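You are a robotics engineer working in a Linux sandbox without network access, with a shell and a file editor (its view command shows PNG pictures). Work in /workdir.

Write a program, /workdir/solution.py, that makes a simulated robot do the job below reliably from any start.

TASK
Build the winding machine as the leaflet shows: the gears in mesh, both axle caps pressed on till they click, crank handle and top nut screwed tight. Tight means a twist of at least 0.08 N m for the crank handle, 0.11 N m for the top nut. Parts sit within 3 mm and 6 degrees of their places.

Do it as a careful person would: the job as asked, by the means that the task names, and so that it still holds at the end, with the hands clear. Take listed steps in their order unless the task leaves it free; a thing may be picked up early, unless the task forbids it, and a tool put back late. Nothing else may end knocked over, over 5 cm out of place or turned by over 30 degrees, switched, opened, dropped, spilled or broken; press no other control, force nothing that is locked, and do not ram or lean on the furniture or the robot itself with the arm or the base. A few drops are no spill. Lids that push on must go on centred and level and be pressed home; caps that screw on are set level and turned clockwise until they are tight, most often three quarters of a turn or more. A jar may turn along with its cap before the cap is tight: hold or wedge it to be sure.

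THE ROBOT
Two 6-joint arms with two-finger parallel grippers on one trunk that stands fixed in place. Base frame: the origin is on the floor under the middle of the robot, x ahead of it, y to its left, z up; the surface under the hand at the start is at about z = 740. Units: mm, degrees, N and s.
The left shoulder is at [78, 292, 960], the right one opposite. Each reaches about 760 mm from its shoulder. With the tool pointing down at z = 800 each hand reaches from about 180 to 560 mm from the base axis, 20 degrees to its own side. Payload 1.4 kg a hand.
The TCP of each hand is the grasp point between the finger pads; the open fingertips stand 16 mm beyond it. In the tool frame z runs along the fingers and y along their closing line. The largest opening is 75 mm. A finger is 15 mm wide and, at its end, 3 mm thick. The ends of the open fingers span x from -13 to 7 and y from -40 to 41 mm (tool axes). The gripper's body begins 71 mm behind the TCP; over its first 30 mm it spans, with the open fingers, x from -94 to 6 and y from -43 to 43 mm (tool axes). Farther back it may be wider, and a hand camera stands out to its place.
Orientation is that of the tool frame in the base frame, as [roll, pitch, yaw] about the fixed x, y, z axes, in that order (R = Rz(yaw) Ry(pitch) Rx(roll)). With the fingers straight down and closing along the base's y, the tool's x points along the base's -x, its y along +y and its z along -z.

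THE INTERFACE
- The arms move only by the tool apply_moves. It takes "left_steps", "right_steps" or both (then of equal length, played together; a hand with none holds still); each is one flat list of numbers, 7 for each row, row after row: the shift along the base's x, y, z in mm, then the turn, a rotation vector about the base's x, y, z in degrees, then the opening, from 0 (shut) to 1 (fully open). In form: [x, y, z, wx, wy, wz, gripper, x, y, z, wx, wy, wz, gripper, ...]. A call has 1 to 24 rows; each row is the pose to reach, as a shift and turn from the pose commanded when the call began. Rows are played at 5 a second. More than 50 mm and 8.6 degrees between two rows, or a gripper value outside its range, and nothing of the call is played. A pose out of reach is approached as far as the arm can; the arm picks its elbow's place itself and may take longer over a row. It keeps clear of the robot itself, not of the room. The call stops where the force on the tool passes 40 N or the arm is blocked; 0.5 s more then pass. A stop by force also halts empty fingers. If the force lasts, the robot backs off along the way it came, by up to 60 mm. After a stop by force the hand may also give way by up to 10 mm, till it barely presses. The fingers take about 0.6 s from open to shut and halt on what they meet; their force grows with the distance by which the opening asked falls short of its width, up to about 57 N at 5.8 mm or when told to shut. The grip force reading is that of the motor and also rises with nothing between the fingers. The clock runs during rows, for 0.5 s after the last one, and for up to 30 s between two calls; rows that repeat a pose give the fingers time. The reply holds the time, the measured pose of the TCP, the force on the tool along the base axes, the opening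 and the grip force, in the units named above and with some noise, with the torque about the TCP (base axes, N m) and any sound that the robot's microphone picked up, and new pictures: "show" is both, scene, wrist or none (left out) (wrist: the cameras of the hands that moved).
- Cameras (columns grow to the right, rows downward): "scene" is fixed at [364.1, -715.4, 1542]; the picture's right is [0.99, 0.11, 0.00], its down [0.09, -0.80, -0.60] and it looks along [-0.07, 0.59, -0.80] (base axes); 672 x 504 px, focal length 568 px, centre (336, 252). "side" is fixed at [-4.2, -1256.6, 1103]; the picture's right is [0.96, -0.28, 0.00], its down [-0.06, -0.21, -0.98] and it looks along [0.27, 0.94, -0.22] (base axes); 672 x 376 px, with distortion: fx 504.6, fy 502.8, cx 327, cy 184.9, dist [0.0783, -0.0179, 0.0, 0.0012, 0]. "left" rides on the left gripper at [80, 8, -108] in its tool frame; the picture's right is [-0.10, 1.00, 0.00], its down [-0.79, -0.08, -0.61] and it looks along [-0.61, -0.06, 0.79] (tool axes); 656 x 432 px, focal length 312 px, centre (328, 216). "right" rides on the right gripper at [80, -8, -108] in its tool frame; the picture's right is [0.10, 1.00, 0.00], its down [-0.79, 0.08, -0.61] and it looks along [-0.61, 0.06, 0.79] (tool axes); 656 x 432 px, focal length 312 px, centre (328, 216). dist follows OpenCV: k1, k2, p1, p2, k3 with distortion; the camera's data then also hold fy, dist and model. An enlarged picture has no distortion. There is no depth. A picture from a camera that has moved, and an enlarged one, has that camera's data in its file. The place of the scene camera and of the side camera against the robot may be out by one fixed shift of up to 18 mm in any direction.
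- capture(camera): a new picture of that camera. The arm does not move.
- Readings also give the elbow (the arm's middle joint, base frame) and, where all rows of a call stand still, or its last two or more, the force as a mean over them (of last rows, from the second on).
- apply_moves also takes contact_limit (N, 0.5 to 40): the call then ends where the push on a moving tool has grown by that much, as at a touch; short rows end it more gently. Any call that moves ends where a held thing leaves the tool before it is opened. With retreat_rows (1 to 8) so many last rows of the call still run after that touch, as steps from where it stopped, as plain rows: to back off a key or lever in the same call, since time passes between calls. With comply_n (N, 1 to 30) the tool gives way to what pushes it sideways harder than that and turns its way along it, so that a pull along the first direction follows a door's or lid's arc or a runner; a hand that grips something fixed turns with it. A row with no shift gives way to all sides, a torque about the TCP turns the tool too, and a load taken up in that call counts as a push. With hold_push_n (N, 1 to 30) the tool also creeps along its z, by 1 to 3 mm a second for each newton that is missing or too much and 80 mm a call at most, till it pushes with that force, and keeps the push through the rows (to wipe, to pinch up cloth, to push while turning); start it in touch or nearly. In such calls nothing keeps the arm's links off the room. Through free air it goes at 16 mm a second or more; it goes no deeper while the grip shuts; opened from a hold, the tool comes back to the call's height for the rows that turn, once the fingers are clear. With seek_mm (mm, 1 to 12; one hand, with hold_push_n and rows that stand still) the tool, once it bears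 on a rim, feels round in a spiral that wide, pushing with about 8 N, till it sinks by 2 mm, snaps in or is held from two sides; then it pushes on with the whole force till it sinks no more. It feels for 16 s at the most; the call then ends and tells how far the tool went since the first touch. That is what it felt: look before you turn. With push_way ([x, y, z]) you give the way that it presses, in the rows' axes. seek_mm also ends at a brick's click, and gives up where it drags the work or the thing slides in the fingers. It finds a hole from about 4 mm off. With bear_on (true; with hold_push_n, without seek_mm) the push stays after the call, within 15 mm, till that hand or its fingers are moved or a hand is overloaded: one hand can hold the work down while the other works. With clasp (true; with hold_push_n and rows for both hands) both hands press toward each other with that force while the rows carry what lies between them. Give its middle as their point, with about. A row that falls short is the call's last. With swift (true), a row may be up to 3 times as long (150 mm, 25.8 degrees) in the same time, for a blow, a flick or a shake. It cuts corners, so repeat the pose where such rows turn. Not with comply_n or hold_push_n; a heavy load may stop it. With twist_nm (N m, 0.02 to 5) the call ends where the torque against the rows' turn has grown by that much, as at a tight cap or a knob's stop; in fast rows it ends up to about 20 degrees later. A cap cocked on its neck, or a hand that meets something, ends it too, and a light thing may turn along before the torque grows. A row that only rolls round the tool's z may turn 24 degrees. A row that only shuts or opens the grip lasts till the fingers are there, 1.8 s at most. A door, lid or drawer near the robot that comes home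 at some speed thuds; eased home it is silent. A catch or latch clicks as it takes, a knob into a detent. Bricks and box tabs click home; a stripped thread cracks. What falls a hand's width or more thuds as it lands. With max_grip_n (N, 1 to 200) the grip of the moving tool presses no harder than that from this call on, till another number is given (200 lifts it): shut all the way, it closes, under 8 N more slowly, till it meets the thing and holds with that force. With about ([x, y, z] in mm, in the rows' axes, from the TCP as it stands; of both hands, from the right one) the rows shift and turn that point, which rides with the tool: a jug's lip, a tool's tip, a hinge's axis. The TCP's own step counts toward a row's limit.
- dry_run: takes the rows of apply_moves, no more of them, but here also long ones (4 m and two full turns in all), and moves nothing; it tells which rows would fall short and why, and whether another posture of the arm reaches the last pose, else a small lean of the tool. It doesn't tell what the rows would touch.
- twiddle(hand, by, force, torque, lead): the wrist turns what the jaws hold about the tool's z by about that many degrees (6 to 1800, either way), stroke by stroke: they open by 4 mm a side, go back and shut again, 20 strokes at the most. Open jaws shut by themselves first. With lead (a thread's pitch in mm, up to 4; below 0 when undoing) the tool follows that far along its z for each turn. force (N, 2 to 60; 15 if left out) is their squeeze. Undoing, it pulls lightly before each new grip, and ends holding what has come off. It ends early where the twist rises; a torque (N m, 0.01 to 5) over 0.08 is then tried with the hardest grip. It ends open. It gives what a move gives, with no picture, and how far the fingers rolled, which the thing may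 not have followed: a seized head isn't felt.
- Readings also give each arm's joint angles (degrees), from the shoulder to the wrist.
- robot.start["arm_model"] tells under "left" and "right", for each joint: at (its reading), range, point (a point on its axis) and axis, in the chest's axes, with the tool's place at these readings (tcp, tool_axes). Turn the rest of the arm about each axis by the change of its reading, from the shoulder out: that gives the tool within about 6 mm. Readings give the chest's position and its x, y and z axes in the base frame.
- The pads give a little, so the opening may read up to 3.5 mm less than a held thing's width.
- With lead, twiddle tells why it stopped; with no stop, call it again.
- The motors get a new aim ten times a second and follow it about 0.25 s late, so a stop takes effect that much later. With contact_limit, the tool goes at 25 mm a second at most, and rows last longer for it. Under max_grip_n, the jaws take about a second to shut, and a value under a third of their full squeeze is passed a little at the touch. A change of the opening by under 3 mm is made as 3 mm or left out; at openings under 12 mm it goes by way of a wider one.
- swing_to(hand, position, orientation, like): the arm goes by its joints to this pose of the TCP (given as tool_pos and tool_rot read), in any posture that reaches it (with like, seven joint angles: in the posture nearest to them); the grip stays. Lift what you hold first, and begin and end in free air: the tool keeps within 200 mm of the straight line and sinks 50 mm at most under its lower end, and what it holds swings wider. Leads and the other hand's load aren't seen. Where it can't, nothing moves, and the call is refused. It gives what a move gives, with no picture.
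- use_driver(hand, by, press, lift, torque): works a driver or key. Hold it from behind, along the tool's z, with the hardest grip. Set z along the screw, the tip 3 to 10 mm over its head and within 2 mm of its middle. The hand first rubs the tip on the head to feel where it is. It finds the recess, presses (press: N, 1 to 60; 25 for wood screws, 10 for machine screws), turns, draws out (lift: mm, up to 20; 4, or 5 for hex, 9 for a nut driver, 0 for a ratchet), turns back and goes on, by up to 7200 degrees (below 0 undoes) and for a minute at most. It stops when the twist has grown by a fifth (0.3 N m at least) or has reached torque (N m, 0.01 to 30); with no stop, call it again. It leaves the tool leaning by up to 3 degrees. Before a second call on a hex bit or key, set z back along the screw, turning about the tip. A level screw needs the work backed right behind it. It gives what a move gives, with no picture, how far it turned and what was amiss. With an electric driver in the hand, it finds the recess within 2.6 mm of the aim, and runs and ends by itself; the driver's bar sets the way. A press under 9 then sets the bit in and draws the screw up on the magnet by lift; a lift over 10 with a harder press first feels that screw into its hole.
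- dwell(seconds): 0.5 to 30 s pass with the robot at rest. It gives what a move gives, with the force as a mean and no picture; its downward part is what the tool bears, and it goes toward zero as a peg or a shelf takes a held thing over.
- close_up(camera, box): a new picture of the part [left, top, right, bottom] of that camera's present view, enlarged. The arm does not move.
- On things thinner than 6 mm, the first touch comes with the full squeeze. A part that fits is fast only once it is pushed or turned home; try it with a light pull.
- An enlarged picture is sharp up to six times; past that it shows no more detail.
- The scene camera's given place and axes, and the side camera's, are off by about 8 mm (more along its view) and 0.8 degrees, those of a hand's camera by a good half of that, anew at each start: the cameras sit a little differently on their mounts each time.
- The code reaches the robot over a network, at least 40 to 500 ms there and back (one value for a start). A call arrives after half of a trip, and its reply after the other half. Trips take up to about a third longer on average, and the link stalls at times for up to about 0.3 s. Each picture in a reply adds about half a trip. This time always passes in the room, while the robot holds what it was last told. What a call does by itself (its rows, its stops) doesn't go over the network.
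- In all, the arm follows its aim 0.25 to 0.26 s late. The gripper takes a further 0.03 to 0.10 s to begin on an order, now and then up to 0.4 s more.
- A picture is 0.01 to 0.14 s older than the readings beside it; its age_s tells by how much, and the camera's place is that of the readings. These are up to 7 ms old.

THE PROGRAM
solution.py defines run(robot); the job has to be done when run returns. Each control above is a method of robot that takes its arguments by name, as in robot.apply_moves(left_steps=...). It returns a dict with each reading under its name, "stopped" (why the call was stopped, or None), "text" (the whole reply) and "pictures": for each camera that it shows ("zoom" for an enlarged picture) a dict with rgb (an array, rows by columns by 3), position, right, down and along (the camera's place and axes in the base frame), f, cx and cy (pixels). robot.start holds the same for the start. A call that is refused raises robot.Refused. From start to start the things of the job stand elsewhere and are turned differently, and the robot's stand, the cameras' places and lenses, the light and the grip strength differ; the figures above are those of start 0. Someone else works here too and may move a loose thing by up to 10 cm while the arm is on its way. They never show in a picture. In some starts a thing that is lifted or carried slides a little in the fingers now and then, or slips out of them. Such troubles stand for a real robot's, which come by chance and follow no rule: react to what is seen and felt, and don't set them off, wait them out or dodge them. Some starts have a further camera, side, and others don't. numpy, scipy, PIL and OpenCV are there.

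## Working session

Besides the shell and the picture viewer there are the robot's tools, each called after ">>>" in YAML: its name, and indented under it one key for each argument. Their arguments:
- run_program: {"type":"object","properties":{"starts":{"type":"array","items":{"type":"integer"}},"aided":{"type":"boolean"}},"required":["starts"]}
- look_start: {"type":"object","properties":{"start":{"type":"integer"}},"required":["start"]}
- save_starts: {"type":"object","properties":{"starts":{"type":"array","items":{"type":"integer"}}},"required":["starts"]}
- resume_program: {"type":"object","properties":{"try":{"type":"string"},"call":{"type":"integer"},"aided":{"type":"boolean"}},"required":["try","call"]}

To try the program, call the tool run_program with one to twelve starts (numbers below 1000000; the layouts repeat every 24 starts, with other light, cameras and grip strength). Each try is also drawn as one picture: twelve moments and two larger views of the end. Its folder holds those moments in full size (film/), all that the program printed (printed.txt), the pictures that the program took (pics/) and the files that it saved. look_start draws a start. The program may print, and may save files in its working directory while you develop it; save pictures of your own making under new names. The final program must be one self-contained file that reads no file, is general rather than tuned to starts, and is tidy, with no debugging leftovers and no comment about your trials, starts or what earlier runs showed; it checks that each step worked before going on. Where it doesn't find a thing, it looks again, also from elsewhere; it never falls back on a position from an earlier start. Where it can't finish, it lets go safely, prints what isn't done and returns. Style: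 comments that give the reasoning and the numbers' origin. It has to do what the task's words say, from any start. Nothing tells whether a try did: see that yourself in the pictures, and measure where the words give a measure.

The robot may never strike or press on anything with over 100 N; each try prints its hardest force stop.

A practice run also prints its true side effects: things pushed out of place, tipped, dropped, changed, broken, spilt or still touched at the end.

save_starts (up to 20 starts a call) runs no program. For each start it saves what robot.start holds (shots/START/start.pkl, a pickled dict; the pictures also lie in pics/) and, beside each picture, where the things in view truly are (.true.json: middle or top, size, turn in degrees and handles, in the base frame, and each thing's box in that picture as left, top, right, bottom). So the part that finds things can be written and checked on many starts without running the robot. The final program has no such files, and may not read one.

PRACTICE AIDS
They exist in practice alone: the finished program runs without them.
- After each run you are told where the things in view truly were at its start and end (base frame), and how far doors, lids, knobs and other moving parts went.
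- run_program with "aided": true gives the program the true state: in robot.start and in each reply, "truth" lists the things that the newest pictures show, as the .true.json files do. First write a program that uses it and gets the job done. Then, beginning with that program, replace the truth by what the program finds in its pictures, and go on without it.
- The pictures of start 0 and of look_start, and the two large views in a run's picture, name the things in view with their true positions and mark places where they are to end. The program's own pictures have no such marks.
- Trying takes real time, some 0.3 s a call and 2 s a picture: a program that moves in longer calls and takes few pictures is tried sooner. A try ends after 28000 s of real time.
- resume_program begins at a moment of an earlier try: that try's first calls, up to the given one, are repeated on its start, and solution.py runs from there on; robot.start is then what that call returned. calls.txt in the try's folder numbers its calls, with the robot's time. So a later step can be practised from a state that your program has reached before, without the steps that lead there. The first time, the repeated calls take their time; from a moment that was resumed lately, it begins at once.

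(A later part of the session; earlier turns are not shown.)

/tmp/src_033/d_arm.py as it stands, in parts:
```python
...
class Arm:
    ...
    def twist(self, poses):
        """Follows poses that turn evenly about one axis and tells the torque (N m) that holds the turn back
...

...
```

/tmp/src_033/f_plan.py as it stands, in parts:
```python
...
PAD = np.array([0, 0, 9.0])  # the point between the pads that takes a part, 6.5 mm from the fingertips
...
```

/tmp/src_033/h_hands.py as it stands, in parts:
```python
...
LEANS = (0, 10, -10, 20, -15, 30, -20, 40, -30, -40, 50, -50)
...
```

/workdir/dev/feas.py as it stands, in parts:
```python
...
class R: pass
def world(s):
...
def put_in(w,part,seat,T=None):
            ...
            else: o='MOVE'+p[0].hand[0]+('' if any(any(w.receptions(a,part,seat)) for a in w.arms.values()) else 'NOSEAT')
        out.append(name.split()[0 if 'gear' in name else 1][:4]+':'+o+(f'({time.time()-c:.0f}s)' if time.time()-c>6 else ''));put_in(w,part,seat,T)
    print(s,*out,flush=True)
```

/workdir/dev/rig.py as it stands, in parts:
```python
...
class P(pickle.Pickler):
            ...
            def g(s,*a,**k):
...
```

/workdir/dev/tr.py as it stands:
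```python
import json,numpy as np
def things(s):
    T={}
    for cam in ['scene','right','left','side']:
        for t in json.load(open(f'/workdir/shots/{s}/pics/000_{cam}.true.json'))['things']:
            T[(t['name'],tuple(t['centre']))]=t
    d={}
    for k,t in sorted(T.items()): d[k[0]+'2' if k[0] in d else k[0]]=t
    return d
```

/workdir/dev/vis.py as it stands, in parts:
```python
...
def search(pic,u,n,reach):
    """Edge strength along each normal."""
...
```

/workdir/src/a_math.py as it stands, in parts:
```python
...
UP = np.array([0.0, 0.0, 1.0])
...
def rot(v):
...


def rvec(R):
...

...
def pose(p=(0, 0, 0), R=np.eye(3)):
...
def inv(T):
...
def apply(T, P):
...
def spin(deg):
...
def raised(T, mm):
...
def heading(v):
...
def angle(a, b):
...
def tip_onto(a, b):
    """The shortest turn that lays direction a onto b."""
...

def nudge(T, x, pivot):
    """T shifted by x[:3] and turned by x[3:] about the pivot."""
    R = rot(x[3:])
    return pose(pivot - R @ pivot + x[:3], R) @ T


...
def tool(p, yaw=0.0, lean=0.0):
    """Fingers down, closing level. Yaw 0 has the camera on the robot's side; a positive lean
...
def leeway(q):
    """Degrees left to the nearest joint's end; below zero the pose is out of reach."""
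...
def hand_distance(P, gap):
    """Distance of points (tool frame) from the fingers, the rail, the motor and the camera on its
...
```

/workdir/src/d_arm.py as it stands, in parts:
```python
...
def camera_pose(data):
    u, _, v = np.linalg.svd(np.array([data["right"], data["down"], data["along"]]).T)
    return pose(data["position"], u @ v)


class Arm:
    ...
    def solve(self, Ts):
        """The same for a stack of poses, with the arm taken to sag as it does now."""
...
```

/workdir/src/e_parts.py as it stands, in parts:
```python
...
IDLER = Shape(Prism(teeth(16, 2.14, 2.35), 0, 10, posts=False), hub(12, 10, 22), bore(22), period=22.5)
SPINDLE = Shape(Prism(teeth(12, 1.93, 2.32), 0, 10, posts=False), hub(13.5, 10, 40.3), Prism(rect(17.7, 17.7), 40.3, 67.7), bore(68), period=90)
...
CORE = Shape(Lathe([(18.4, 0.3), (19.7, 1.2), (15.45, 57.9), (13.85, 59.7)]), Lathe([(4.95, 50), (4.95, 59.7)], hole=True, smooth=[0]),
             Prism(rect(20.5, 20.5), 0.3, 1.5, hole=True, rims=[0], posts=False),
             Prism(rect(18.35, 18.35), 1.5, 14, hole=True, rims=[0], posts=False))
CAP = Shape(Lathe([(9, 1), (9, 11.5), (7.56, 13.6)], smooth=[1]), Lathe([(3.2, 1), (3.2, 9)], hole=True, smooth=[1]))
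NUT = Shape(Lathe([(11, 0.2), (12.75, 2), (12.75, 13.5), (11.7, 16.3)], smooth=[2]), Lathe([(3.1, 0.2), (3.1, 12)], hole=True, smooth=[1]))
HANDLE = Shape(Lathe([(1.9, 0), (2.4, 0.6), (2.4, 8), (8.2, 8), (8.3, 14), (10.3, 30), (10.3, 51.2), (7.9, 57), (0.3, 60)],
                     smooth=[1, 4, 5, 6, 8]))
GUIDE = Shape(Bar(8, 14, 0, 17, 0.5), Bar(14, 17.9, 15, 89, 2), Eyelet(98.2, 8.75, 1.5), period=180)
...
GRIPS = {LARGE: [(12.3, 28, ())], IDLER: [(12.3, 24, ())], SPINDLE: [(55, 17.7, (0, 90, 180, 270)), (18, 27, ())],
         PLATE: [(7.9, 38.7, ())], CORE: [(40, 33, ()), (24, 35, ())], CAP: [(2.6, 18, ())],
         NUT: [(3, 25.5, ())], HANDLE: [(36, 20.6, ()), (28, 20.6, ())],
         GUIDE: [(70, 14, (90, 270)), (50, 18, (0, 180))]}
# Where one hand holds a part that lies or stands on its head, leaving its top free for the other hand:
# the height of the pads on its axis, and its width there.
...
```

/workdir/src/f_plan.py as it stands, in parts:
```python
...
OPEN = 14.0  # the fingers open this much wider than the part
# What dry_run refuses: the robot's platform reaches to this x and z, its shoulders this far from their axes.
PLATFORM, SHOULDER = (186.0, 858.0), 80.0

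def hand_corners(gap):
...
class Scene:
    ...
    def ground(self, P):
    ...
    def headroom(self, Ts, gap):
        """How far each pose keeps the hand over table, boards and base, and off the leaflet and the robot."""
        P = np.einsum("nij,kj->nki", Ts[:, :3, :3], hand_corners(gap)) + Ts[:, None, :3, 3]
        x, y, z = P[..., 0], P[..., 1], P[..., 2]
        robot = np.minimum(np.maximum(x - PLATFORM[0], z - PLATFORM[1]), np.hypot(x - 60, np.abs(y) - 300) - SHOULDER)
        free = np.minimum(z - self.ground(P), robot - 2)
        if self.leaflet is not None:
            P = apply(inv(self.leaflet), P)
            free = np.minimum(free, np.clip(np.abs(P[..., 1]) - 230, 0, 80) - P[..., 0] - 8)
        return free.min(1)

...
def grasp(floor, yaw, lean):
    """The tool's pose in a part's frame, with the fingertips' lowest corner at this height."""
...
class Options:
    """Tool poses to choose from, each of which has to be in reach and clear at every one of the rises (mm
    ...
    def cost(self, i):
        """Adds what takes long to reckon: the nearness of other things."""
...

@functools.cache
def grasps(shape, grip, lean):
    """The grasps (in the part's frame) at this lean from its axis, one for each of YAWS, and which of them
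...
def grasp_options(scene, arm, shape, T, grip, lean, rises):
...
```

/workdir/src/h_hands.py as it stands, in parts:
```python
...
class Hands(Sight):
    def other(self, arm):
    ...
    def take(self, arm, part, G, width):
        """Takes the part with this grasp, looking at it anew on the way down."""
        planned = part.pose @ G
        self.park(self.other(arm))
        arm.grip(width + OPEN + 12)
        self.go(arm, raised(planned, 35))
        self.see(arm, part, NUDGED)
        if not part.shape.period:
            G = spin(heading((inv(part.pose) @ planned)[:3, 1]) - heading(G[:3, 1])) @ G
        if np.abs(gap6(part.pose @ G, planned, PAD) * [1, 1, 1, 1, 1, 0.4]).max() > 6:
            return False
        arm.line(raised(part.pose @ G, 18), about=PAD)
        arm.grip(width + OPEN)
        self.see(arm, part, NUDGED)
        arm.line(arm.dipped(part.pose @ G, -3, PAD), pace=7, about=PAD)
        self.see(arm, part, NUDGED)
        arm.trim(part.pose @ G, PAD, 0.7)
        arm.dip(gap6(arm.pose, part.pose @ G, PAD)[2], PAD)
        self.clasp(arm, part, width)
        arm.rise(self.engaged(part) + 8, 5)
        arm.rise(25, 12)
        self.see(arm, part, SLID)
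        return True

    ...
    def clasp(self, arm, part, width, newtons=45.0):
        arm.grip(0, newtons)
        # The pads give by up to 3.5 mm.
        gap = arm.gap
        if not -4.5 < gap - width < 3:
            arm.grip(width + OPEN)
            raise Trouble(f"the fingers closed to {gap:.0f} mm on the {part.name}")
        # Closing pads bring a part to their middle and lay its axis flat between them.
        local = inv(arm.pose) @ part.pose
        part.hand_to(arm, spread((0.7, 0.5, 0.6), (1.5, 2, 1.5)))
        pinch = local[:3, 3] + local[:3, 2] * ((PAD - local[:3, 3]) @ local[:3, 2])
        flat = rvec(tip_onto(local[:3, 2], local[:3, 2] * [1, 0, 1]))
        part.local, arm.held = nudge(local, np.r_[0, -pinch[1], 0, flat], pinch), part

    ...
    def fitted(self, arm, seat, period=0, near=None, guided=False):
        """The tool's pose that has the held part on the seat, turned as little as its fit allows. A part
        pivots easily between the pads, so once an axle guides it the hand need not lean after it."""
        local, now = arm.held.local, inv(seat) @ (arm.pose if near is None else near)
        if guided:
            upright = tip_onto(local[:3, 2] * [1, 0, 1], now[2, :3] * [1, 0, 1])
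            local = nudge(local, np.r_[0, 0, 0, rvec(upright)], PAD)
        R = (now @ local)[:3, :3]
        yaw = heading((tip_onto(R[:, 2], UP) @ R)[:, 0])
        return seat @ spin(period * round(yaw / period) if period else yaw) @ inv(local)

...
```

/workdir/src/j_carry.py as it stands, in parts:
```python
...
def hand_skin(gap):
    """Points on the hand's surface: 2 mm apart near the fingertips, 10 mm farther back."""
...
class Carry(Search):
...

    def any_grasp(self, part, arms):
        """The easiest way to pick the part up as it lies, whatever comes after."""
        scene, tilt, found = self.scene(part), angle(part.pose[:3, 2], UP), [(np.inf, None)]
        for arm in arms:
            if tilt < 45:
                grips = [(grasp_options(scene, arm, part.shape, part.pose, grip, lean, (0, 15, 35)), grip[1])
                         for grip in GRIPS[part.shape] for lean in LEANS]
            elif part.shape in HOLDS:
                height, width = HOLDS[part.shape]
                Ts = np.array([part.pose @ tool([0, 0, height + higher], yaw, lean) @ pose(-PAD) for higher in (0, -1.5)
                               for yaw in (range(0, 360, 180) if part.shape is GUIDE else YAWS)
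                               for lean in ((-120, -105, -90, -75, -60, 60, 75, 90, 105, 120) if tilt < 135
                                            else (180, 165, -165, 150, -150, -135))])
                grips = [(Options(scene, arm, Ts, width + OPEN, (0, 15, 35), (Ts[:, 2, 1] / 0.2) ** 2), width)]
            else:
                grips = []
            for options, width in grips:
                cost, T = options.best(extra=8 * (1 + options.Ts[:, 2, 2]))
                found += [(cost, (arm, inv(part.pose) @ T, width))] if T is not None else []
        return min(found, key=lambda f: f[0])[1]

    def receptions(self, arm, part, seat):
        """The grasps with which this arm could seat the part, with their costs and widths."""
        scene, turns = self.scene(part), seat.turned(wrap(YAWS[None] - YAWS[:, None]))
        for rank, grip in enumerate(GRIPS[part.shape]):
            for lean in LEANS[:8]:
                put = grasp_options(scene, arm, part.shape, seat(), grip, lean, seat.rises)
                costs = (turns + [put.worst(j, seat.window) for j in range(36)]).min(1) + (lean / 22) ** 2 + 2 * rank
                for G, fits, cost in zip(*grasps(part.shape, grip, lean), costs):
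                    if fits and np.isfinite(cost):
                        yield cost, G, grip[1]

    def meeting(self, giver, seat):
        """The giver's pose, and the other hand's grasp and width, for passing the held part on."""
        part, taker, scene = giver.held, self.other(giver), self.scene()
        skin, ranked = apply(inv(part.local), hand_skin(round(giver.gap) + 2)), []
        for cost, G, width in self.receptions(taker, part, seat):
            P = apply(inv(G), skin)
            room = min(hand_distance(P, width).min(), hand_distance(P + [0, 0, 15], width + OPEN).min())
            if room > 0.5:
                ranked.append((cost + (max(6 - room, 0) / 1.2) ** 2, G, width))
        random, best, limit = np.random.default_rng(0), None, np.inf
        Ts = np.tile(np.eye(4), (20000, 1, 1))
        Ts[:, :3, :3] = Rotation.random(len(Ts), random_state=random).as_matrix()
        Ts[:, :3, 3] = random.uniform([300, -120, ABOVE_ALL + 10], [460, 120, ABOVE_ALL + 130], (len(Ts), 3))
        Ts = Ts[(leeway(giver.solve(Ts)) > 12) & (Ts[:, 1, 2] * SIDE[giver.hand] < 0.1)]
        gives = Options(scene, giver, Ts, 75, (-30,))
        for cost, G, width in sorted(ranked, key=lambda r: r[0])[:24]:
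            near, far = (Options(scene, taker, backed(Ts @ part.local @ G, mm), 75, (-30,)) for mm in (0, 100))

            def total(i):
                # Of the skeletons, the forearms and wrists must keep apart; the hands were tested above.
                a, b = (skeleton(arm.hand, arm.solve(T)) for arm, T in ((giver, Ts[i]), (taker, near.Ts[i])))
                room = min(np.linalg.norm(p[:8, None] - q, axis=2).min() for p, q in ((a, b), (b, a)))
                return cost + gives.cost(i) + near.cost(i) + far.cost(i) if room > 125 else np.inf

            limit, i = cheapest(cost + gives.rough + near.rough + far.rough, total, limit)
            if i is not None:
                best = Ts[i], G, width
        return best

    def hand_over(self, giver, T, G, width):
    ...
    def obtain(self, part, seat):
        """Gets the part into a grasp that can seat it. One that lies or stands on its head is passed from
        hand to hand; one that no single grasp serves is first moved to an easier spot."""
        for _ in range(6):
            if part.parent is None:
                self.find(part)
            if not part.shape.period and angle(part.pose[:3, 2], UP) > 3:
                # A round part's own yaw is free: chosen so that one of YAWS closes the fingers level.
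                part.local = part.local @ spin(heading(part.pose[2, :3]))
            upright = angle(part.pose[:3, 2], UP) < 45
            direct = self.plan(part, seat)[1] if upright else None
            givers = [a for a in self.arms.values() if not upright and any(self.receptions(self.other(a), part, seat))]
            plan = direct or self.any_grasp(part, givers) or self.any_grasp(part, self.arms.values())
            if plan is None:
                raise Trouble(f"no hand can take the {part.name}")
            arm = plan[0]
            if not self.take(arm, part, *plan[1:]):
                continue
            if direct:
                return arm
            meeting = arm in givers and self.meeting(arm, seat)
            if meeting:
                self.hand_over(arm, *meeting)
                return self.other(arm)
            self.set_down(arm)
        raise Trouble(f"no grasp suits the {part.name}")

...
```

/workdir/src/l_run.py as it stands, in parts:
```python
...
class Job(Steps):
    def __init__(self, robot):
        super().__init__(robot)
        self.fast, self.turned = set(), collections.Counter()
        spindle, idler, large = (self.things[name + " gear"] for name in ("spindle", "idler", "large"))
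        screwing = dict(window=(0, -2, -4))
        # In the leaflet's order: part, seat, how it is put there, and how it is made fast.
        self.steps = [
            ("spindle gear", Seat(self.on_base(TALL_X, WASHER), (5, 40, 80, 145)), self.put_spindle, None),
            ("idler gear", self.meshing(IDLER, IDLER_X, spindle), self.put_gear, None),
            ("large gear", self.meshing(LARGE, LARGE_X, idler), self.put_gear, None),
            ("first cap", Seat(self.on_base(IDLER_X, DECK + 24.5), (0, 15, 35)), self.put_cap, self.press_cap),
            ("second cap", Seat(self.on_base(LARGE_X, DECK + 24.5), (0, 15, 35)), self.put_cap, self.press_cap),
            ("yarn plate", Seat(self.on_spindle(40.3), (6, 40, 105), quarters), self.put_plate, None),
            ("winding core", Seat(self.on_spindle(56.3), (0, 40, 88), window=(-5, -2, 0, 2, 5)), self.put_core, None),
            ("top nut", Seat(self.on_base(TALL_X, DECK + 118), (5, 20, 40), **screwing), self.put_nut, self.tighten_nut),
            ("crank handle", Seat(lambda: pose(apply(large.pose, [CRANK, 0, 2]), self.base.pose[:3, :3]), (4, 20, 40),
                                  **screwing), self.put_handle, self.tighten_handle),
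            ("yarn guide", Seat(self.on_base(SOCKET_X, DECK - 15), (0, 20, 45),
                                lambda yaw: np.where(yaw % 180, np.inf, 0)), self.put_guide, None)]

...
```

```bash
cd /workdir; cat > t.py <<'E'
import sys,re;sys.path.insert(0,'/workdir/dev')
from rig import *
out=pickle.load(open('runs/020_start5/dry.pkl','rb'))
rows=[]
for x,y,yaw,lean,t in out:
    m=re.search(r"\(row (\d+): the arm would meet",t)
    k=int(m[1]) if m else 23
    def pts(k):
        T=tool([x,y,960-10*(k-1)],yaw,lean);return apply(T,hand_corners(45))
    # last clear row: the most intruding corner
    if m:
        P=pts(k);d=np.maximum(P[:,0]-186,P[:,2]-858);i=d.argmin()
        if d[i]<25 and k>1: rows.append((P[i,1],'hit',P[i].round(),i%19))
    if k>1:
        Ps=np.vstack([pts(j) for j in range(1,min(k,23))]);d=np.maximum(Ps[:,0]-186,Ps[:,2]-858);i=d.argmin()
        if d[i]<6: rows.append((Ps[i,1],'   free',Ps[i].round(),i%19))
for r in sorted(rows,key=lambda r:r[0]): print(*r[1:])
E
python3 t.py
```

```text
   free [ 178. -547.  846.] 8
hit [  92. -542.  830.] 17
   free [  92. -542.  840.] 17
   free [ 139. -534.  810.] 9
   free [ 163. -523.  827.] 10
   free [ 158. -492.  828.] 2
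   free [ 191. -490.  861.] 10
   free [ 190. -474.  853.] 11
   free [ 153. -466.  820.] 9
   free [ 187. -464.  851.] 16
   free [ 184. -461.  859.] 15
   free [ 178. -460.  855.] 17
   free [ 168. -457.  839.] 2
hit [ 155. -443.  853.] 0
   free [ 155. -443.  863.] 0
hit [ 171. -432.  858.] 5
hit [ 151. -429.  853.] 0
   free [ 151. -429.  863.] 0
hit [ 177. -429.  845.] 6
   free [ 177. -429.  855.] 6
hit [ 138. -418.  850.] 8
   free [ 138. -418.  860.] 8
   free [ 188. -416.  851.] 4
   free [ 181. -416.  848.] 2
   free [ 187. -366.  850.] 11
   free [ 181. -362.  850.] 9
   free [ 183. -355.  855.] 8
hit [ 178. -355.  855.] 9
hit [ 153. -352.  847.] 15
   free [ 153. -352.  857.] 15
hit [ 172. -352.  854.] 0
   free [ 172. -352.  864.] 0
hit [ 142. -345.  843.] 17
   free [ 142. -345.  853.] 17
hit [ 170. -344.  842.] 15
   free [ 170. -344.  852.] 15
hit [ 174. -338.  854.] 1
   free [ 174. -338.  864.] 1
hit [ 144. -336.  844.] 17
   free [ 144. -336.  854.] 17
   free [ 184. -322.  849.] 16
hit [ 182. -314.  864.] 1
   free [ 185. -305.  853.] 10
   free [ 185. -305.  857.] 6
hit [ 158. -299.  843.] 17
   free [ 158. -299.  853.] 17
hit [ 168. -281.  849.] 8
hit [ 173. -278.  854.] 1
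   free [ 173. -278.  864.] 1
   free [ 168. -245.  843.] 16
   free [ 179. -243.  845.] 11
hit [ 176. -232.  853.] 0
   free [ 176. -232.  863.] 0
   free [ 165. -228.  860.] 15
hit [ 171. -214.  854.] 0
   free [ 143. -214.  863.] 15
hit [ 146. -197.  851.] 8
   free [ 146. -197.  861.] 8
   free [ 171. -176.  860.] 15
   free [ 191. -174.  864.] 0
hit [ 130. -170.  849.] 8
   free [ 130. -170.  859.] 8
hit [ 165. -160.  835.] 17
   free [ 165. -160.  845.] 17
hit [ 163. -159.  845.] 8
   free [ 163. -159.  855.] 8
   free [ 182. -157.  853.] 11
hit [ 164. -150.  855.] 0
hit [ 162. -150.  854.] 0
   free [ 185. -141.  855.] 11
hit [ 150. -141.  853.] 0
   free [ 150. -141.  863.] 0
hit [ 160. -138.  854.] 0
   free [ 160. -138.  864.] 0
hit [ 152. -133.  873.] 0
   free [ 173. -121.  836.] 2
hit [ 166. -118.  850.] 8
   free [ 166. -118.  860.] 8
hit [ 181. -112.  833.] 2
   free [ 181. -112.  843.] 2
hit [ 181. -111.  841.] 5
   free [ 181. -111.  851.] 5
hit [ 166. -105.  854.] 1
   free [ 166. -105.  864.] 1
hit [100. -98. 844.] 17
   free [100. -98. 854.] 17
hit [159. -94. 850.] 15
   free [159. -94. 860.] 15
hit [154. -86. 854.] 0
hit [163. -80. 854.] 1
   free [163. -80. 864.] 1
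hit [ 51. -75. 847.] 17
   free [ 51. -75. 857.] 17
   free [179. -61. 848.] 17
hit [147. -60. 849.] 15
   free [147. -60. 859.] 15
   free [181. -53. 856.] 17
hit [175. -44. 854.] 5
   free [175. -44. 864.] 5
   free [192. -36. 861.] 16
hit [169. -25. 854.] 0
hit [167. -22. 854.] 0
   free [167. -22. 864.] 0
hit [168. -20. 854.] 0
   free [168. -20. 864.] 0
   free [168. -16. 858.] 15
   free [190.  -9. 853.] 6
   free [143.  -8. 856.] 15
hit [174.   4. 854.] 8
hit [168.  18. 848.] 6
   free [168.  18. 858.] 6
hit [114.  59. 847.] 17
   free [114.  59. 857.] 17
```

```bash
cd /workdir; cat > t.py <<'E'
import sys;sys.path.insert(0,'/workdir/dev')
from feas import *
for grip in GRIPS[GUIDE]+[(60,18,(0,180)),(72,18,(0,180)),(55,14,(90,270))]:
    print(grip,[(l,[int(y) for y in YAWS[grasps(GUIDE,grip,l)[1]]]) for l in sorted(LEANS)+[60,70,80,90]])
for s in (0,1,9,10,15):
    w=world(s)
    for name,seat,put,fasten in w.steps[:-1]: put_in(w,w.things[name],seat)
    part=w.things['yarn guide'];seat=w.steps[-1][1]
    scene=w.scene(part);print(s,part.pose[:3,3],heading(part.pose[:,0]),'seat',seat()[:3,3],heading(seat()[:,0]),'leaflet x',w.leaflet[0,3])
    for arm in w.arms.values():
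      for grip in GRIPS[GUIDE]:
        o=[]
        for lean in sorted(LEANS):
            a=grasp_options(scene,arm,GUIDE,part.pose,grip,lean,(0,15,35));b=grasp_options(scene,arm,GUIDE,seat(),grip,lean,seat.rises)
            o.append(f'{lean}:'+'/'.join(f'{x.cost(y//10):.0f}'.replace('inf','-') for x in (a,b) for y in grip[2]))
        print('  ',arm.hand,grip[1],*o)
E
python3 t.py
```

```text
(70, 14, (90, 270)) [(-50, [90, 270]), (-40, [90, 270]), (-30, [90, 270]), (-20, [90, 270]), (-15, [90, 270]), (-10, [90, 270]), (0, [90, 270]), (10, [90, 270]), (20, [90, 270]), (30, [90, 270]), (40, [90, 270]), (50, [90, 270]), (60, [90, 270]), (70, [90, 270]), (80, [90, 270]), (90, [90, 270])]
(50, 18, (0, 180)) [(-50, [0, 180]), (-40, [0, 180]), (-30, [0, 180]), (-20, [0, 180]), (-15, [0, 180]), (-10, [0, 180]), (0, []), (10, []), (20, []), (30, []), (40, []), (50, []), (60, [0, 180]), (70, [0, 180]), (80, [0, 180]), (90, [0, 180])]
(60, 18, (0, 180)) [(-50, [0, 180]), (-40, [0, 180]), (-30, [0, 180]), (-20, [0, 180]), (-15, [0, 180]), (-10, []), (0, []), (10, []), (20, []), (30, []), (40, []), (50, []), (60, [0, 180]), (70, [0, 180]), (80, [0, 180]), (90, [0, 180])]
(72, 18, (0, 180)) [(-50, [0, 180]), (-40, [0, 180]), (-30, [0, 180]), (-20, [0, 180]), (-15, []), (-10, []), (0, []), (10, []), (20, []), (30, []), (40, []), (50, []), (60, [0, 180]), (70, [0, 180]), (80, [0, 180]), (90, [0, 180])]
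(55, 14, (90, 270)) [(-50, [90, 270]), (-40, [90, 270]), (-30, [90, 270]), (-20, [90, 270]), (-15, [90, 270]), (-10, [90, 270]), (0, [90, 270]), (10, [90, 270]), (20, [90, 270]), (30, [90, 270]), (40, [90, 270]), (50, [90, 270]), (60, [90, 270]), (70, [90, 270]), (80, [90, 270]), (90, [90, 270])]
0 [432.   359.   746.78] 4.0 seat [476.26 -89.52 746.6 ] 141.0 leaflet x 591.0
   left 14 -50:3/0/-/- -40:1/1/-/- -30:1/1/-/- -20:1/1/-/- -15:1/1/-/- -10:1/1/-/- 0:1/1/-/- 10:1/1/-/- 20:1/2/-/- 30:1/3/-/- 40:2/5/-/- 50:3/-/-/-
   left 18 -50:-/-/-/- -40:-/-/-/- -30:-/-/-/- -20:-/-/-/- -15:3/-/-/- -10:1/-/-/- 0:-/-/-/- 10:-/-/-/- 20:-/-/-/- 30:-/-/-/- 40:-/-/-/- 50:-/-/-/-
   right 14 -50:-/-/-/- -40:-/-/-/- -30:-/-/-/- -20:-/-/-/- -15:-/-/-/- -10:-/-/-/- 0:-/-/-/4 10:-/-/-/0 20:-/-/-/0 30:-/-/-/0 40:-/-/-/0 50:-/-/-/0
   right 18 -50:-/-/-/- -40:-/-/-/- -30:-/-/-/- -20:-/-/-/- -15:-/-/-/- -10:-/-/-/3 0:-/-/-/- 10:-/-/-/- 20:-/-/-/- 30:-/-/-/- 40:-/-/-/- 50:-/-/-/-
1 [559.   448.   746.78] -4.0 seat [538.73 -25.57 746.6 ] 131.0 leaflet x 699.0
   left 14 -50:-/1/-/- -40:-/1/-/- -30:-/1/-/- -20:-/2/-/- -15:-/2/-/- -10:-/2/-/- 0:-/4/-/- 10:-/-/-/- 20:2/-/-/- 30:1/-/-/- 40:1/-/-/- 50:1/-/-/-
   left 18 -50:-/-/-/- -40:-/-/-/- -30:-/-/-/- -20:-/-/-/- -15:-/-/-/- -10:-/-/-/- 0:-/-/-/- 10:-/-/-/- 20:-/-/-/- 30:-/-/-/- 40:-/-/-/- 50:-/-/-/-
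   right 14 -50:-/-/-/- -40:-/-/-/- -30:-/-/-/- -20:-/-/-/- -15:-/-/-/- -10:-/-/-/- 0:-/-/-/- 10:-/-/-/- 20:-/-/-/3 30:-/-/-/0 40:-/-/-/0 50:-/-/-/0
   right 18 -50:-/-/-/- -40:-/-/-/- -30:-/-/-/- -20:-/-/-/- -15:-/-/-/- -10:-/-/-/- 0:-/-/-/- 10:-/-/-/- 20:-/-/-/- 30:-/-/-/- 40:-/-/-/- 50:-/-/-/-
9 [482.   241.   746.78] -2.0 seat [ 504.76 -111.08  746.6 ] 163.0 leaflet x 593.0
   left 14 -50:1/-/-/- -40:1/3/-/- -30:1/1/-/- -20:1/1/-/- -15:1/1/-/- -10:1/1/-/- 0:1/1/-/- 10:1/1/-/- 20:2/1/-/- 30:3/1/-/- 40:5/1/-/- 50:-/2/-/-
   left 18 -50:-/-/-/- -40:-/-/-/- -30:-/-/-/- -20:-/-/-/- -15:-/-/-/- -10:-/-/-/- 0:-/-/-/- 10:-/-/-/- 20:-/-/-/- 30:-/-/-/- 40:-/-/-/- 50:-/-/-/-
   right 14 -50:-/-/-/- -40:-/-/-/- -30:-/-/-/- -20:-/-/-/- -15:-/-/-/- -10:-/-/-/- 0:-/-/-/- 10:-/-/-/1 20:-/-/-/0 30:-/-/-/0 40:-/-/-/0 50:-/-/-/0
   right 18 -50:-/-/-/- -40:-/-/-/- -30:-/-/-/- -20:-/-/-/- -15:-/-/-/- -10:-/-/-/- 0:-/-/-/- 10:-/-/-/- 20:-/-/-/- 30:-/-/-/- 40:-/-/-/- 50:-/-/-/-
10 [644.   294.   746.78] -2.0 seat [ 642.93 -110.81  746.6 ] -178.0 leaflet x 740.0
   left 14 -50:-/-/-/- -40:-/-/-/- -30:-/-/-/- -20:-/-/-/- -15:-/-/-/- -10:-/-/-/- 0:-/-/-/- 10:-/-/-/- 20:-/-/-/- 30:-/-/-/- 40:-/-/-/- 50:-/-/-/-
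   left 18 -50:-/-/-/- -40:-/-/-/- -30:-/-/-/- -20:-/-/-/- -15:-/-/-/- -10:-/-/-/- 0:-/-/-/- 10:-/-/-/- 20:-/-/-/- 30:-/-/-/- 40:-/-/-/- 50:-/-/-/-
   right 14 -50:-/-/-/- -40:-/-/-/- -30:-/-/-/- -20:-/-/-/- -15:-/-/-/- -10:-/-/-/- 0:-/-/-/- 10:-/-/-/- 20:-/-/-/- 30:-/-/-/- 40:-/-/-/- 50:-/-/-/-
   right 18 -50:-/-/-/- -40:-/-/-/- -30:-/-/-/- -20:-/-/-/- -15:-/-/-/- -10:-/-/-/- 0:-/-/-/- 10:-/-/-/- 20:-/-/-/- 30:-/-/-/- 40:-/-/-/- 50:-/-/-/-
15 [583.   271.   746.78] -7.0 seat [363.07  -9.81 746.6 ] -2.0 leaflet x 704.0
   left 14 -50:-/-/-/- -40:-/-/-/- -30:-/-/-/- -20:-/-/-/- -15:-/-/-/- -10:-/-/-/- 0:-/-/-/1 10:-/-/-/0 20:-/-/-/0 30:-/-/-/0 40:-/-/-/0 50:-/-/-/0
   left 18 -50:-/-/-/- -40:-/-/-/- -30:-/-/-/- -20:-/-/-/- -15:-/-/-/- -10:-/-/-/- 0:-/-/-/- 10:-/-/-/- 20:-/-/-/- 30:-/-/-/- 40:-/-/-/- 50:-/-/-/-
   right 14 -50:-/-/-/- -40:-/-/-/- -30:-/-/-/- -20:-/-/-/- -15:-/-/-/- -10:-/-/3/- 0:-/-/0/- 10:-/-/0/- 20:-/-/0/- 30:-/-/0/- 40:-/-/0/- 50:-/-/0/-
   right 18 -50:-/-/-/- -40:-/-/-/- -30:-/-/-/- -20:-/-/-/- -15:-/-/-/- -10:-/-/-/- 0:-/-/-/- 10:-/-/-/- 20:-/-/-/- 30:-/-/-/- 40:-/-/-/- 50:-/-/-/-
```

```bash
cd /workdir; cp -r src /tmp/src_035; python3 - <<'E'
import re
def sub(f,a,b):
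    s=open(f).read();assert s.count(a)==1,(f,a,s.count(a));open(f,'w').write(s.replace(a,b))
sub('src/a_math.py','''def nudge(T, x, pivot):''','''def twist(T):
    """How far a pose is turned about its z axis, once that axis is set upright."""
    return heading(tip_onto(T[:3, 2], UP) @ T[:3, 0])


def nudge(T, x, pivot):''')
s=open('src/e_parts.py').read();i=s.index('# Where one hand holds a part')
open('src/e_parts.py','w').write(s[:i]+'''# The same for a hand that passes a part on and has to leave its top free, with the height of the pads.
HOLDS = {IDLER: [(3, 53, ())], SPINDLE: [(24, 27, ())], CORE: [(14, 37.5, ())], CAP: [(5, 18, ())],
         NUT: [(6, 25.5, ())], HANDLE: [(19, 17.8, ())], GUIDE: [(32, 18, (0, 180)), (32, 14, (90, 270))]}
''')
f='src/f_plan.py'
sub(f,'''# What dry_run refuses: the robot's platform reaches to this x and z, its shoulders this far from their axes.
PLATFORM, SHOULDER = (186.0, 858.0), 80.0''','''# What dry_run refuses: a box round the robot's platform (middle, half sizes), and a radius round its shoulders.
PLATFORM, SHOULDER = np.array([[0, 0, 820], [182, 458, 38]]), 80.0''')
sub(f,'''np.minimum(np.maximum(x - PLATFORM[0], z - PLATFORM[1]), np.hypot(x - 60, np.abs(y) - 300) - SHOULDER)''','''np.minimum((np.abs(P - PLATFORM[0]) - PLATFORM[1]).max(-1), np.hypot(x - 60, np.abs(y) - 300) - SHOULDER)''')
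sub(f,'''        free = np.minimum(z - self.ground(P), robot - 2)''','''        free = np.minimum(z - self.ground(P), robot)''')
s=open(f).read();i=s.index('@functools.cache\ndef grasps')
open(f,'w').write(s[:i]+'''def pinches(shape, G, width):
    """Whether this grasp meets the part with the pads alone, which give by about 1.5 mm each."""
    skin = apply(inv(G), shape.skin())
    return hand_distance(skin, width + OPEN).min() > 1.2 and hand_distance(skin, width).min() > -1.5


@functools.cache
def grasps(shape, grip, lean):
    """The grasps (in the part's frame) at this lean from its axis, one for each of YAWS, and which of them fit."""
    floor, width, flats = grip
    G = np.array([grasp(floor, yaw, lean) for yaw in YAWS])
    return G, pinches(shape, G[flats[0] // 10 if flats else 0], width) & np.isin(YAWS, flats or YAWS)


@functools.cache
def holds(shape, hold):
    """The same from the side and from below. The tips reach just 4.5 mm past the axis, to clear the table."""
    height, width, flats = hold
    G = np.array([[tool([0, 0, height], yaw, lean) @ pose(-PAD - 2 * UP) for yaw in flats or YAWS]
                  for lean in range(30, 331, 10)])
    return np.vstack([row for row in G if pinches(shape, row[0], width)])


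def lengthwise(shape):
    """Grasps of a part by its two ends."""
    return np.array([spin(yaw) @ pose(shape.mid, rot([side, 0, 0])) @ pose(-PAD - 2 * UP)
                     for yaw in YAWS for side in (90, -90)])


def askew(Ts):
    """Fingers that close along a slope reach the part one before the other, and one of them is low."""
    return (Ts[:, 2, 1] / 0.26) ** 2


def grasp_options(scene, arm, shape, T, grip, lean, rises):
    G, fits = grasps(shape, grip, lean)
    return Options(scene, arm, T @ G, grip[1] + OPEN, rises, np.where(fits, askew(T @ G), np.inf))
''')
f='src/h_hands.py'
sub(f,'''G = spin(heading((inv(part.pose) @ planned)[:3, 1]) - heading(G[:3, 1])) @ G''','''G = spin(twist(inv(part.pose) @ planned @ inv(G))) @ G''')
sub(f,'''        pinch = local[:3, 3] + local[:3, 2] * ((PAD - local[:3, 3]) @ local[:3, 2])
        flat = rvec(tip_onto(local[:3, 2], local[:3, 2] * [1, 0, 1]))
''','''        pinch, flat = apply(local, part.shape.mid), np.zeros(3)
        if abs(local[1, 2]) < 0.7:
            pinch = pinch + local[:3, 2] * ((PAD - pinch) @ local[:3, 2])
            flat = rvec(tip_onto(local[:3, 2], local[:3, 2] * [1, 0, 1]))
''')
sub(f,'''        R = (now @ local)[:3, :3]
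        yaw = heading((tip_onto(R[:, 2], UP) @ R)[:, 0])
''','''        yaw = twist(now @ local)
''')
f='src/j_carry.py'
s=open(f).read();i=s.index('    def any_grasp');j=s.index('    def receptions')
s=s[:i]+'''    def pickups(self, arm, part, grips):
        """Those of these (grasps, width) with which the arm can lift the part as it lies: cost, grasp, width."""
        scene, found = self.scene(part), []
        for G, width in grips:
            G = G[((part.pose @ G)[:, 2, 2] < -0.3) & (askew(part.pose @ G) < 3)]
            Ts = part.pose @ G
            options = Options(scene, arm, Ts, width + OPEN, (0, 15, 35), 2 * askew(Ts) + 8 * (1 + Ts[:, 2, 2]))
            found += [(options.cost(i), G[i], width) for i in np.argsort(options.rough)[:40]]
        return sorted((f for f in found if np.isfinite(f[0])), key=lambda f: f[0])

    def any_grasp(self, part):
        """The easiest way to pick the part up in order to put it elsewhere."""
        shape = part.shape
        grips = [(holds(shape, hold), hold[1]) for hold in HOLDS.get(shape, ())]
        if angle(part.pose[:3, 2], UP) > 45:
            grips += [(lengthwise(shape), shape.hi[2] - shape.lo[2])] * (shape in (HANDLE, CORE, CAP, NUT))
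        elif shape is not GUIDE:
            grips = [(G[fits], grip[1]) for grip in GRIPS[shape] for lean in LEANS for G, fits in [grasps(shape, grip, lean)]]
        found = [(f[0], arm, *f[1:]) for arm in self.arms.values() for f in self.pickups(arm, part, grips)[:1]]
        return min(found, key=lambda f: f[0], default=(0,))[1:]

    def relay(self, part, seat):
        """Arm, grasp and width for taking the part so that the other hand can take it over and seat it."""
        best, limit = None, np.inf
        for arm in self.arms.values():
            offers = list(self.receptions(self.other(arm), part, seat))
            grips = [(holds(part.shape, hold), hold[1]) for hold in HOLDS.get(part.shape, ())] * bool(offers)
            tried = []
            for cost, G, width in self.pickups(arm, part, grips):
                # Grasps that differ only by a turn about a round part's axis pass it on alike.
                kind = G[2].round(1).tolist() + [round(heading(G[:3, 1])) % 180] * bool(part.shape.period)
                if cost < limit and kind not in tried:
                    tried.append(kind)
                    cost += self.meeting(arm, inv(G), width - 2.5, offers)[0]
                    if cost < limit:
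                        limit, best = cost, (arm, G, width)
        return best

'''+s[j:]
open(f,'w').write(s)
sub(f,'''    def meeting(self, giver, seat):
        """The giver's pose, and the other hand's grasp and width, for passing the held part on."""
        part, taker, scene = giver.held, self.other(giver), self.scene()
        skin, ranked = apply(inv(part.local), hand_skin(round(giver.gap) + 2)), []
        for cost, G, width in self.receptions(taker, part, seat):''','''    def meeting(self, giver, local, gap, offers):
        """Cost, the giver's pose, and the other hand's grasp and width for passing on a part held like this."""
        taker, scene = self.other(giver), self.scene()
        skin, ranked = apply(inv(local), hand_skin(round(gap) + 2)), []
        for cost, G, width in offers:''')
sub(f,"Ts @ part.local @ G, mm)","Ts @ local @ G, mm)")
sub(f,'''                best = Ts[i], G, width
        return best
''','''                best = Ts[i], G, width
        return limit, best
''')
sub(f,'''            givers = [a for a in self.arms.values() if not upright and any(self.receptions(self.other(a), part, seat))]
            plan = direct or self.any_grasp(part, givers) or self.any_grasp(part, self.arms.values())
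            if plan is None:''','''            relay = not direct and (not upright or part.shape is GUIDE) and self.relay(part, seat)
            plan = direct or relay or self.any_grasp(part)
            if not plan:''')
sub(f,'''            meeting = arm in givers and self.meeting(arm, seat)
''','''            meeting = relay and self.meeting(arm, part.local, arm.gap, self.receptions(self.other(arm), part, seat))[1]
''')
f='dev/feas.py'
s=open(f).read();i=s.index('            givers=');j=s.index('        out.append(name')
s=s[:i]+'''            if not part.shape.period and angle(part.pose[:3, 2], UP) > 3: part.local = part.local @ spin(heading(part.pose[2, :3]))
            p=(not up or part.shape is GUIDE) and w.relay(part,seat)
            if p: o=f'pass{p[0].hand[0]}@{angle(p[1][:3,2],-UP):.0f}'
            else:
                p=w.any_grasp(part)
                o='NONE' if not p else 'MOVE'+p[0].hand[0]+f'{p[2]:.0f}@{angle((part.pose@p[1])[:3,2],-UP):.0f}'+('' if any(any(w.receptions(a,part,seat)) for a in w.arms.values()) else 'NOSEAT')
'''+s[j:]
open(f,'w').write(s)
E
(python3 dev/feas.py 0 1 2 3 4 5 6 7 8 9 > /tmp/f1.txt 2>&1 & python3 dev/feas.py 10 11 12 13 14 15 16 17 18 19 > /tmp/f2.txt 2>&1; wait); cat /tmp/f1.txt /tmp/f2.txt
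```

```text
0 spin:r2@20 idle:r1@10 larg:r1@0 cap:r2@10 cap:r3@10 plat:l2@30 core:r3@30 nut:l1@20 hand:passr@100(8s) guid:MOVEl18@30
1 spin:r3@30 idle:l3@40 larg:r2@30 cap:l4@30 cap:r5@20 plat:l2@30 core:l3@30 nut:l4@40 hand:passr@90(12s) guid:MOVEl18@30
2 spin:r2@30 idle:r4@10 larg:r18@50 cap:r3@10 cap:r3@10 plat:l2@30 core:r4@40 nut:l3@40 hand:NONE guid:l2@10
3 spin:r2@10 idle:r0@0 larg:r1@0 cap:r2@10 cap:r4@20 plat:l2@30 core:l2@30 nut:l2@30 hand:MOVEr18@12 guid:l1@10
4 spin:r3@40 idle:r0@0 larg:r17@20 cap:r2@10 cap:r4@20 plat:l2@20 core:l2@30 nut:r7@10 hand:passr@100(10s) guid:l1@10
5 spin:l1@10 idle:r5@20 larg:r2@20 cap:r3@10 cap:r4@20 plat:l2@15 core:l1@10 nut:l1@10 hand:passr@80(16s) guid:l1@0
6 spin:r1@20 idle:r0@0 larg:r5@0 cap:r2@10 cap:passr@160(11s) plat:l3@40 core:MOVEl33@4 nut:r4@40 hand:passr@90(15s) guid:l7@50
7 spin:r2@20 idle:r2@15 larg:r1@0 cap:r3@10 cap:r5@30 plat:l2@30 core:r2@20 nut:l3@30 hand:passr@80(10s) guid:l2@10
8 spin:r2@20 idle:r0@0 larg:r0@0 cap:r4@30 cap:r7@40 plat:r2@30 core:l3@30 nut:r1@20 hand:MOVEr18@3 guid:l1@10
9 spin:r2@20 idle:r3@20 larg:r0@0 cap:r3@10 cap:r4@20 plat:r2@30 core:l4@40 nut:r2@30 hand:passr@100(11s) guid:MOVEl18@30
10 spin:r3@30 idle:r4@40 larg:r1@20 cap:r4@10 cap:r4@20 plat:l5@50 core:MOVEl33@10 nut:r2@30 hand:NONE guid:MOVEl18@30NOSEAT
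11 spin:r1@20 idle:r4@40 larg:r1@0 cap:r3@10 cap:r3@10 plat:l2@20 core:l3@30 nut:l1@20 hand:passr@90(7s) guid:l2@20
12 spin:r6@50 idle:r3@40 larg:r4@30 cap:r4@30 cap:r3@10 plat:l2@30 core:l4@40 nut:l2@30 hand:NONE guid:l6@50
13 spin:r2@10 idle:r0@0 larg:r2@10 cap:r2@10 cap:r3@10 plat:l2@30 core:l2@20 nut:l2@20 hand:passr@100 guid:l1@0
14 spin:l1@20 idle:r1@10 larg:r20@20 cap:r2@10 cap:r4@20 plat:l2@20 core:l2@20 nut:l1@10 hand:NONE guid:l2@0
15 spin:r2@30 idle:r1@10 larg:r65@40 cap:r3@10 cap:r5@30 plat:l2@30 core:l6@50 nut:l1@20 hand:passr@100(24s) guid:l4@30
16 spin:r1@10 idle:r0@0 larg:r3@10 cap:r11@50 cap:r5@30 plat:l2@30 core:r1@20 nut:l2@30 hand:passr@60 guid:l3@30
17 spin:r1@20 idle:r3@20 larg:r18@0 cap:r3@15 cap:r3@10 plat:r2@30 core:l3@30 nut:l4@20 hand:NONE guid:l4@30
18 spin:r3@30 idle:r4@40 larg:r0@0 cap:r3@10 cap:r4@20 plat:l2@30 core:l1@20 nut:l2@30 hand:passr@100 guid:l1@0
19 spin:r2@20 idle:r3@15 larg:r1@0 cap:r3@10 cap:r4@10 plat:l2@20 core:r5@30 nut:l2@20 hand:passr@90 guid:l5@40
```

```bash
cd /workdir; grep -il "side eff\|out of place\|pushed" -r runs --include=*.txt | head; ls runs/032_start7; cat runs/032_start7/printed.txt | head; tail -5 runs/032_start7/calls.txt; tail -12 runs/032_start7/log.txt | cut -c1-200; grep -n "TRUE" runs/031_start7/log.txt | cut -c1-200
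```

```text
calls.txt
d0172base.jpg
d0174ndle.jpg
d0176ndle.jpg
d0182ndle.jpg
d0184ndle.jpg
d0191ndle.jpg
d0193ndle.jpg
d0200ndle.jpg
d0202ndle.jpg
d0209ndle.jpg
d0211ndle.jpg
d0218ndle.jpg
d0220ndle.jpg
d0233ndle.jpg
d0246ndle.jpg
d0248ndle.jpg
d0262ndle.jpg
d0276ndle.jpg
d0278ndle.jpg
d0287ndle.jpg
film
film.png
log.pkl
log.txt
pics
printed.txt
solution.py
EXC Lost('the crank handle is not where it was') ['run:88', 'run:42', 'screw:19', 'see:78', 'see:67']
283 457.6 s apply_moves
284 458.4 s apply_moves
285 459.4 s apply_moves
286 462.8 s apply_moves
287 462.9 s close_up
  File "solution.py", line 42, in run
    w.screw(w.things['crank handle'])
    ~~~~~~~^^^^^^^^^^^^^^^^^^^^^^^^^^
  File "solution.py", line 19, in screw
    self.see(arm, part, spread((6, 6, 1), 0.2))
    ~~~~~~~~^^^^^^^^^^^^^^^^^^^^^^^^^^^^^^^^^^^
  File "/workdir/dev/rig.py", line 78, in see
    try: _see(s,arm,t,*a,**k)
         ~~~~^^^^^^^^^^^^^^^^
  File "/workdir/src/h_hands.py", line 67, in see
    raise Lost(thing)
h_hands.Lost: the crank handle is not where it was
```

```bash
cd /workdir; cat > t.py <<'E'
import sys;sys.path.insert(0,'/workdir/dev')
from feas import *
for sh in HOLDS:
  for h in HOLDS[sh]:
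    G=holds(sh,h);print(h,sorted({round(heading([-g[2,2],-g[2,0]])) for g in G}))
for s in (2,10,12,14,17,3,8):
    w=world(s);part=w.things['crank handle']
    for name,seat,put,fasten in w.steps[:8]: put_in(w,w.things[name],seat)
    seat=w.steps[8][1]
    part.local = part.local @ spin(heading(part.pose[2, :3]))
    scene=w.scene(part);print(s,part.mid,'axis',part.pose[:3,2],'leaflet x',w.leaflet[0,3])
    arm=w.arms['right']
    for G,width in ((holds(HANDLE,HOLDS[HANDLE][0]),17.8),(lengthwise(HANDLE),60)):
        G = G[((part.pose @ G)[:, 2, 2] < -0.3) & (askew(part.pose @ G) < 3)];Ts=part.pose@G
        hr=scene.headroom(Ts,width+OPEN);lw=np.minimum(leeway(arm.solve(Ts)),leeway(arm.solve(raised(Ts,35))))
        ok=hr>1.5
        print('  ',width,'headroom max',hr.max().round(1),'n ok',ok.sum(),'best leeway among ok',lw[ok].max(initial=-99).round(1),'best headroom among reach',hr[lw>5].max(initial=-99).round(1))
    if s in (3,8):
        offers=list(w.receptions(w.arms['left'],part,seat));print('offers',len(offers),len(list(w.receptions(arm,part,seat))))
        for c,G,wd in w.pickups(arm,part,[(holds(HANDLE,HOLDS[HANDLE][0]),17.8)])[:6]: print('   ',c,round(heading([-G[2,2],-G[2,0]])),w.meeting(arm,inv(G),15.3,offers)[0])
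E
python3 t.py
```

```text
(3, 53, ()) [-170, -160, -150, -140, -130, -120, -110, -100, -90, -80, -70, -60, -50, -40, -30, 30, 40, 50, 60, 70, 80, 90, 100, 110, 120, 130, 140, 150, 160, 170, 180]
(24, 27, ()) [-80, -70, -60, -50, -40, -30, 30, 40, 50, 60, 70, 80, 90, 100, 110, 120]
(14, 37.5, ()) [-170, -160, -150, -140, -130, -120, -110, -100, -90, -80, -70, -60, -50, -40, -30, 30, 40, 50, 60, 70, 80, 90, 100, 110, 120, 130, 140, 150, 160, 170, 180]
(5, 18, ()) [-170, -160, -150, -140, -130, -120, -110, -100, -90, -80, -70, -60, -50, -40, -30, 30, 40, 50, 60, 70, 80, 90, 100, 110, 120, 130, 140, 150, 160, 170, 180]
(6, 25.5, ()) [-170, -160, -150, -140, -130, -120, -110, -100, -90, -80, -70, -60, -50, -40, -30, 30, 40, 50, 60, 70, 80, 90, 100, 110, 120, 130, 140, 150, 160, 170, 180]
(19, 17.8, ()) [-170, -160, -150, -140, -130, -120, -110, -100, -90, -80, -70, -60, -50, -40, -30, 30, 40, 50, 60, 70, 80, 90, 100, 110, 120, 130, 140, 150, 160, 170, 180]
(32, 18, (0, 180)) [-170, -160, -150, -140, -130, -120, -110, -100, -90, -80, -70, -60, -50, -40, -30, 30, 40, 50, 60, 70, 80, 90, 100, 110, 120, 130, 140, 150, 160, 170, 180]
(32, 14, (90, 270)) [-170, -160, -150, -140, -130, -120, -110, -100, -90, -80, -70, -60, -50, -40, -30, 30, 40, 50, 60, 70, 80, 90, 100, 110, 120, 130, 140, 150, 160, 170, 180]
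2 [ 602. -317.  755.] axis [-0.07  1.    0.03] leaflet x 652.0
   17.8 headroom max 4.0 n ok 15 best leeway among ok -11.8 best headroom among reach 0.8
   60 headroom max 3.1 n ok 4 best leeway among ok -11.8 best headroom among reach 1.3
10 [ 678. -468.  755.] axis [ 0.96 -0.27  0.03] leaflet x 740.0
   17.8 headroom max 4.0 n ok 15 best leeway among ok -2.6 best headroom among reach 1.3
   60 headroom max 3.1 n ok 8 best leeway among ok -11.8 best headroom among reach -99.0
12 [ 690. -320.  749.] axis [-0.01  1.    0.03] leaflet x 696.0
   17.8 headroom max 4.0 n ok 8 best leeway among ok -11.8 best headroom among reach -99.0
   60 headroom max -3.2 n ok 0 best leeway among ok -99.0 best headroom among reach -3.2
14 [ 625. -389.  750.] axis [ 0.49 -0.87  0.  ] leaflet x 651.0
   17.8 headroom max 2.3 n ok 2 best leeway among ok -11.8 best headroom among reach -0.5
   60 headroom max -0.5 n ok 0 best leeway among ok -99.0 best headroom among reach -2.9
17 [ 185. -388.  749.] axis [ 0.56 -0.83  0.05] leaflet x 553.0
   17.8 headroom max -4.8 n ok 0 best leeway among ok -99.0 best headroom among reach -4.8
   60 headroom max -11.6 n ok 0 best leeway among ok -99.0 best headroom among reach -11.6
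3 [ 525. -536.  749.] axis [0.86 0.51 0.03] leaflet x 594.0
   17.8 headroom max 4.0 n ok 14 best leeway among ok 46.3 best headroom among reach 3.0
   60 headroom max 3.1 n ok 8 best leeway among ok 18.5 best headroom among reach 2.1
offers 144 576
    0.6587756935467873 100 1.9191679115632352
    1.773592231006307 110 1.9114117908182
    3.0007508834851926 120 1.91530906178395
    5.742430779212651 -110 2.5533419055419113
    6.259452137030716 -120 3.347454912482885
8 [ 241. -409.  749.] axis [-0.46  0.88  0.05] leaflet x 582.0
   17.8 headroom max 3.7 n ok 4 best leeway among ok 46.6 best headroom among reach 3.7
   60 headroom max 2.4 n ok 2 best leeway among ok 40.3 best headroom among reach 2.4
offers 144 576
    0.07867726073517334 -90 2.1640235261591347
    0.2641937831241703 -100 2.179143300591521
    1.2687024685080144 -110 2.5860259886566017
    2.3137603046202804 -120 3.370431380789659
```

```bash
cd /workdir; cat > t.py <<'E'
import sys,glob;sys.path.insert(0,'/workdir/dev')
from feas import *
for f in sorted(glob.glob('runs/*/log.pkl')):
    try: L=pickle.load(open(f,'rb'))
    except Exception: continue
    h=[l for l in L if l['name']=='crank handle' and l['ok'] and abs(l['W'][2,2])<0.3 and not l['held']]
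    if h: print(f,heading(h[-1]['W'][:3,2]),things(int(f.split('start')[1].split('/')[0])%24)['crank handle']['yaw'])
import json
for s in (6,12): print([t for t in json.load(open(f'/workdir/shots/{s}/pics/000_scene.true.json'))['things'] if 'handle' in t['name']])
ims=[]
for s in range(20):
    t=[t for t in json.load(open(f'/workdir/shots/{s}/pics/000_scene.true.json'))['things'] if 'handle' in t['name']]
    im=cv2.imread(f'/workdir/shots/{s}/pics/000_scene.png');c=json.load(open(f'/workdir/shots/{s}/pics/000_scene.json'))
    h=things(s)['crank handle'];g=np.stack(np.meshgrid(-np.arange(-90,90,1.),-np.arange(-90,90,1.)),-1)[...,::-1]
    P=np.dstack([g+h['centre'][:2],np.full((180,180),h['centre'][2])])-c['position']
    X=P@np.array([c['right'],c['down'],c['along']]).T;u=np.float32(X[...,:2]/X[...,2:]*c['f']+[c['cx'],c['cy']])
    o=cv2.remap(im,u[...,0],u[...,1],cv2.INTER_CUBIC);cv2.putText(o,f"{s} {h['yaw']:.0f}",(2,14),0,.5,(0,0,255),1);ims.append(o)
cv2.imwrite('v/m.jpg',np.vstack([np.hstack(ims[i:i+5]) for i in range(0,20,5)]))
E
python3 t.py
```

```text
Traceback (most recent call last):
  File "/workdir/t.py", line 6, in <module>
    h=[l for l in L if l['name']=='crank handle' and l['ok'] and abs(l['W'][2,2])<0.3 and not l['held']]
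                       ~^^^^^^^^
KeyError: 'name'
```

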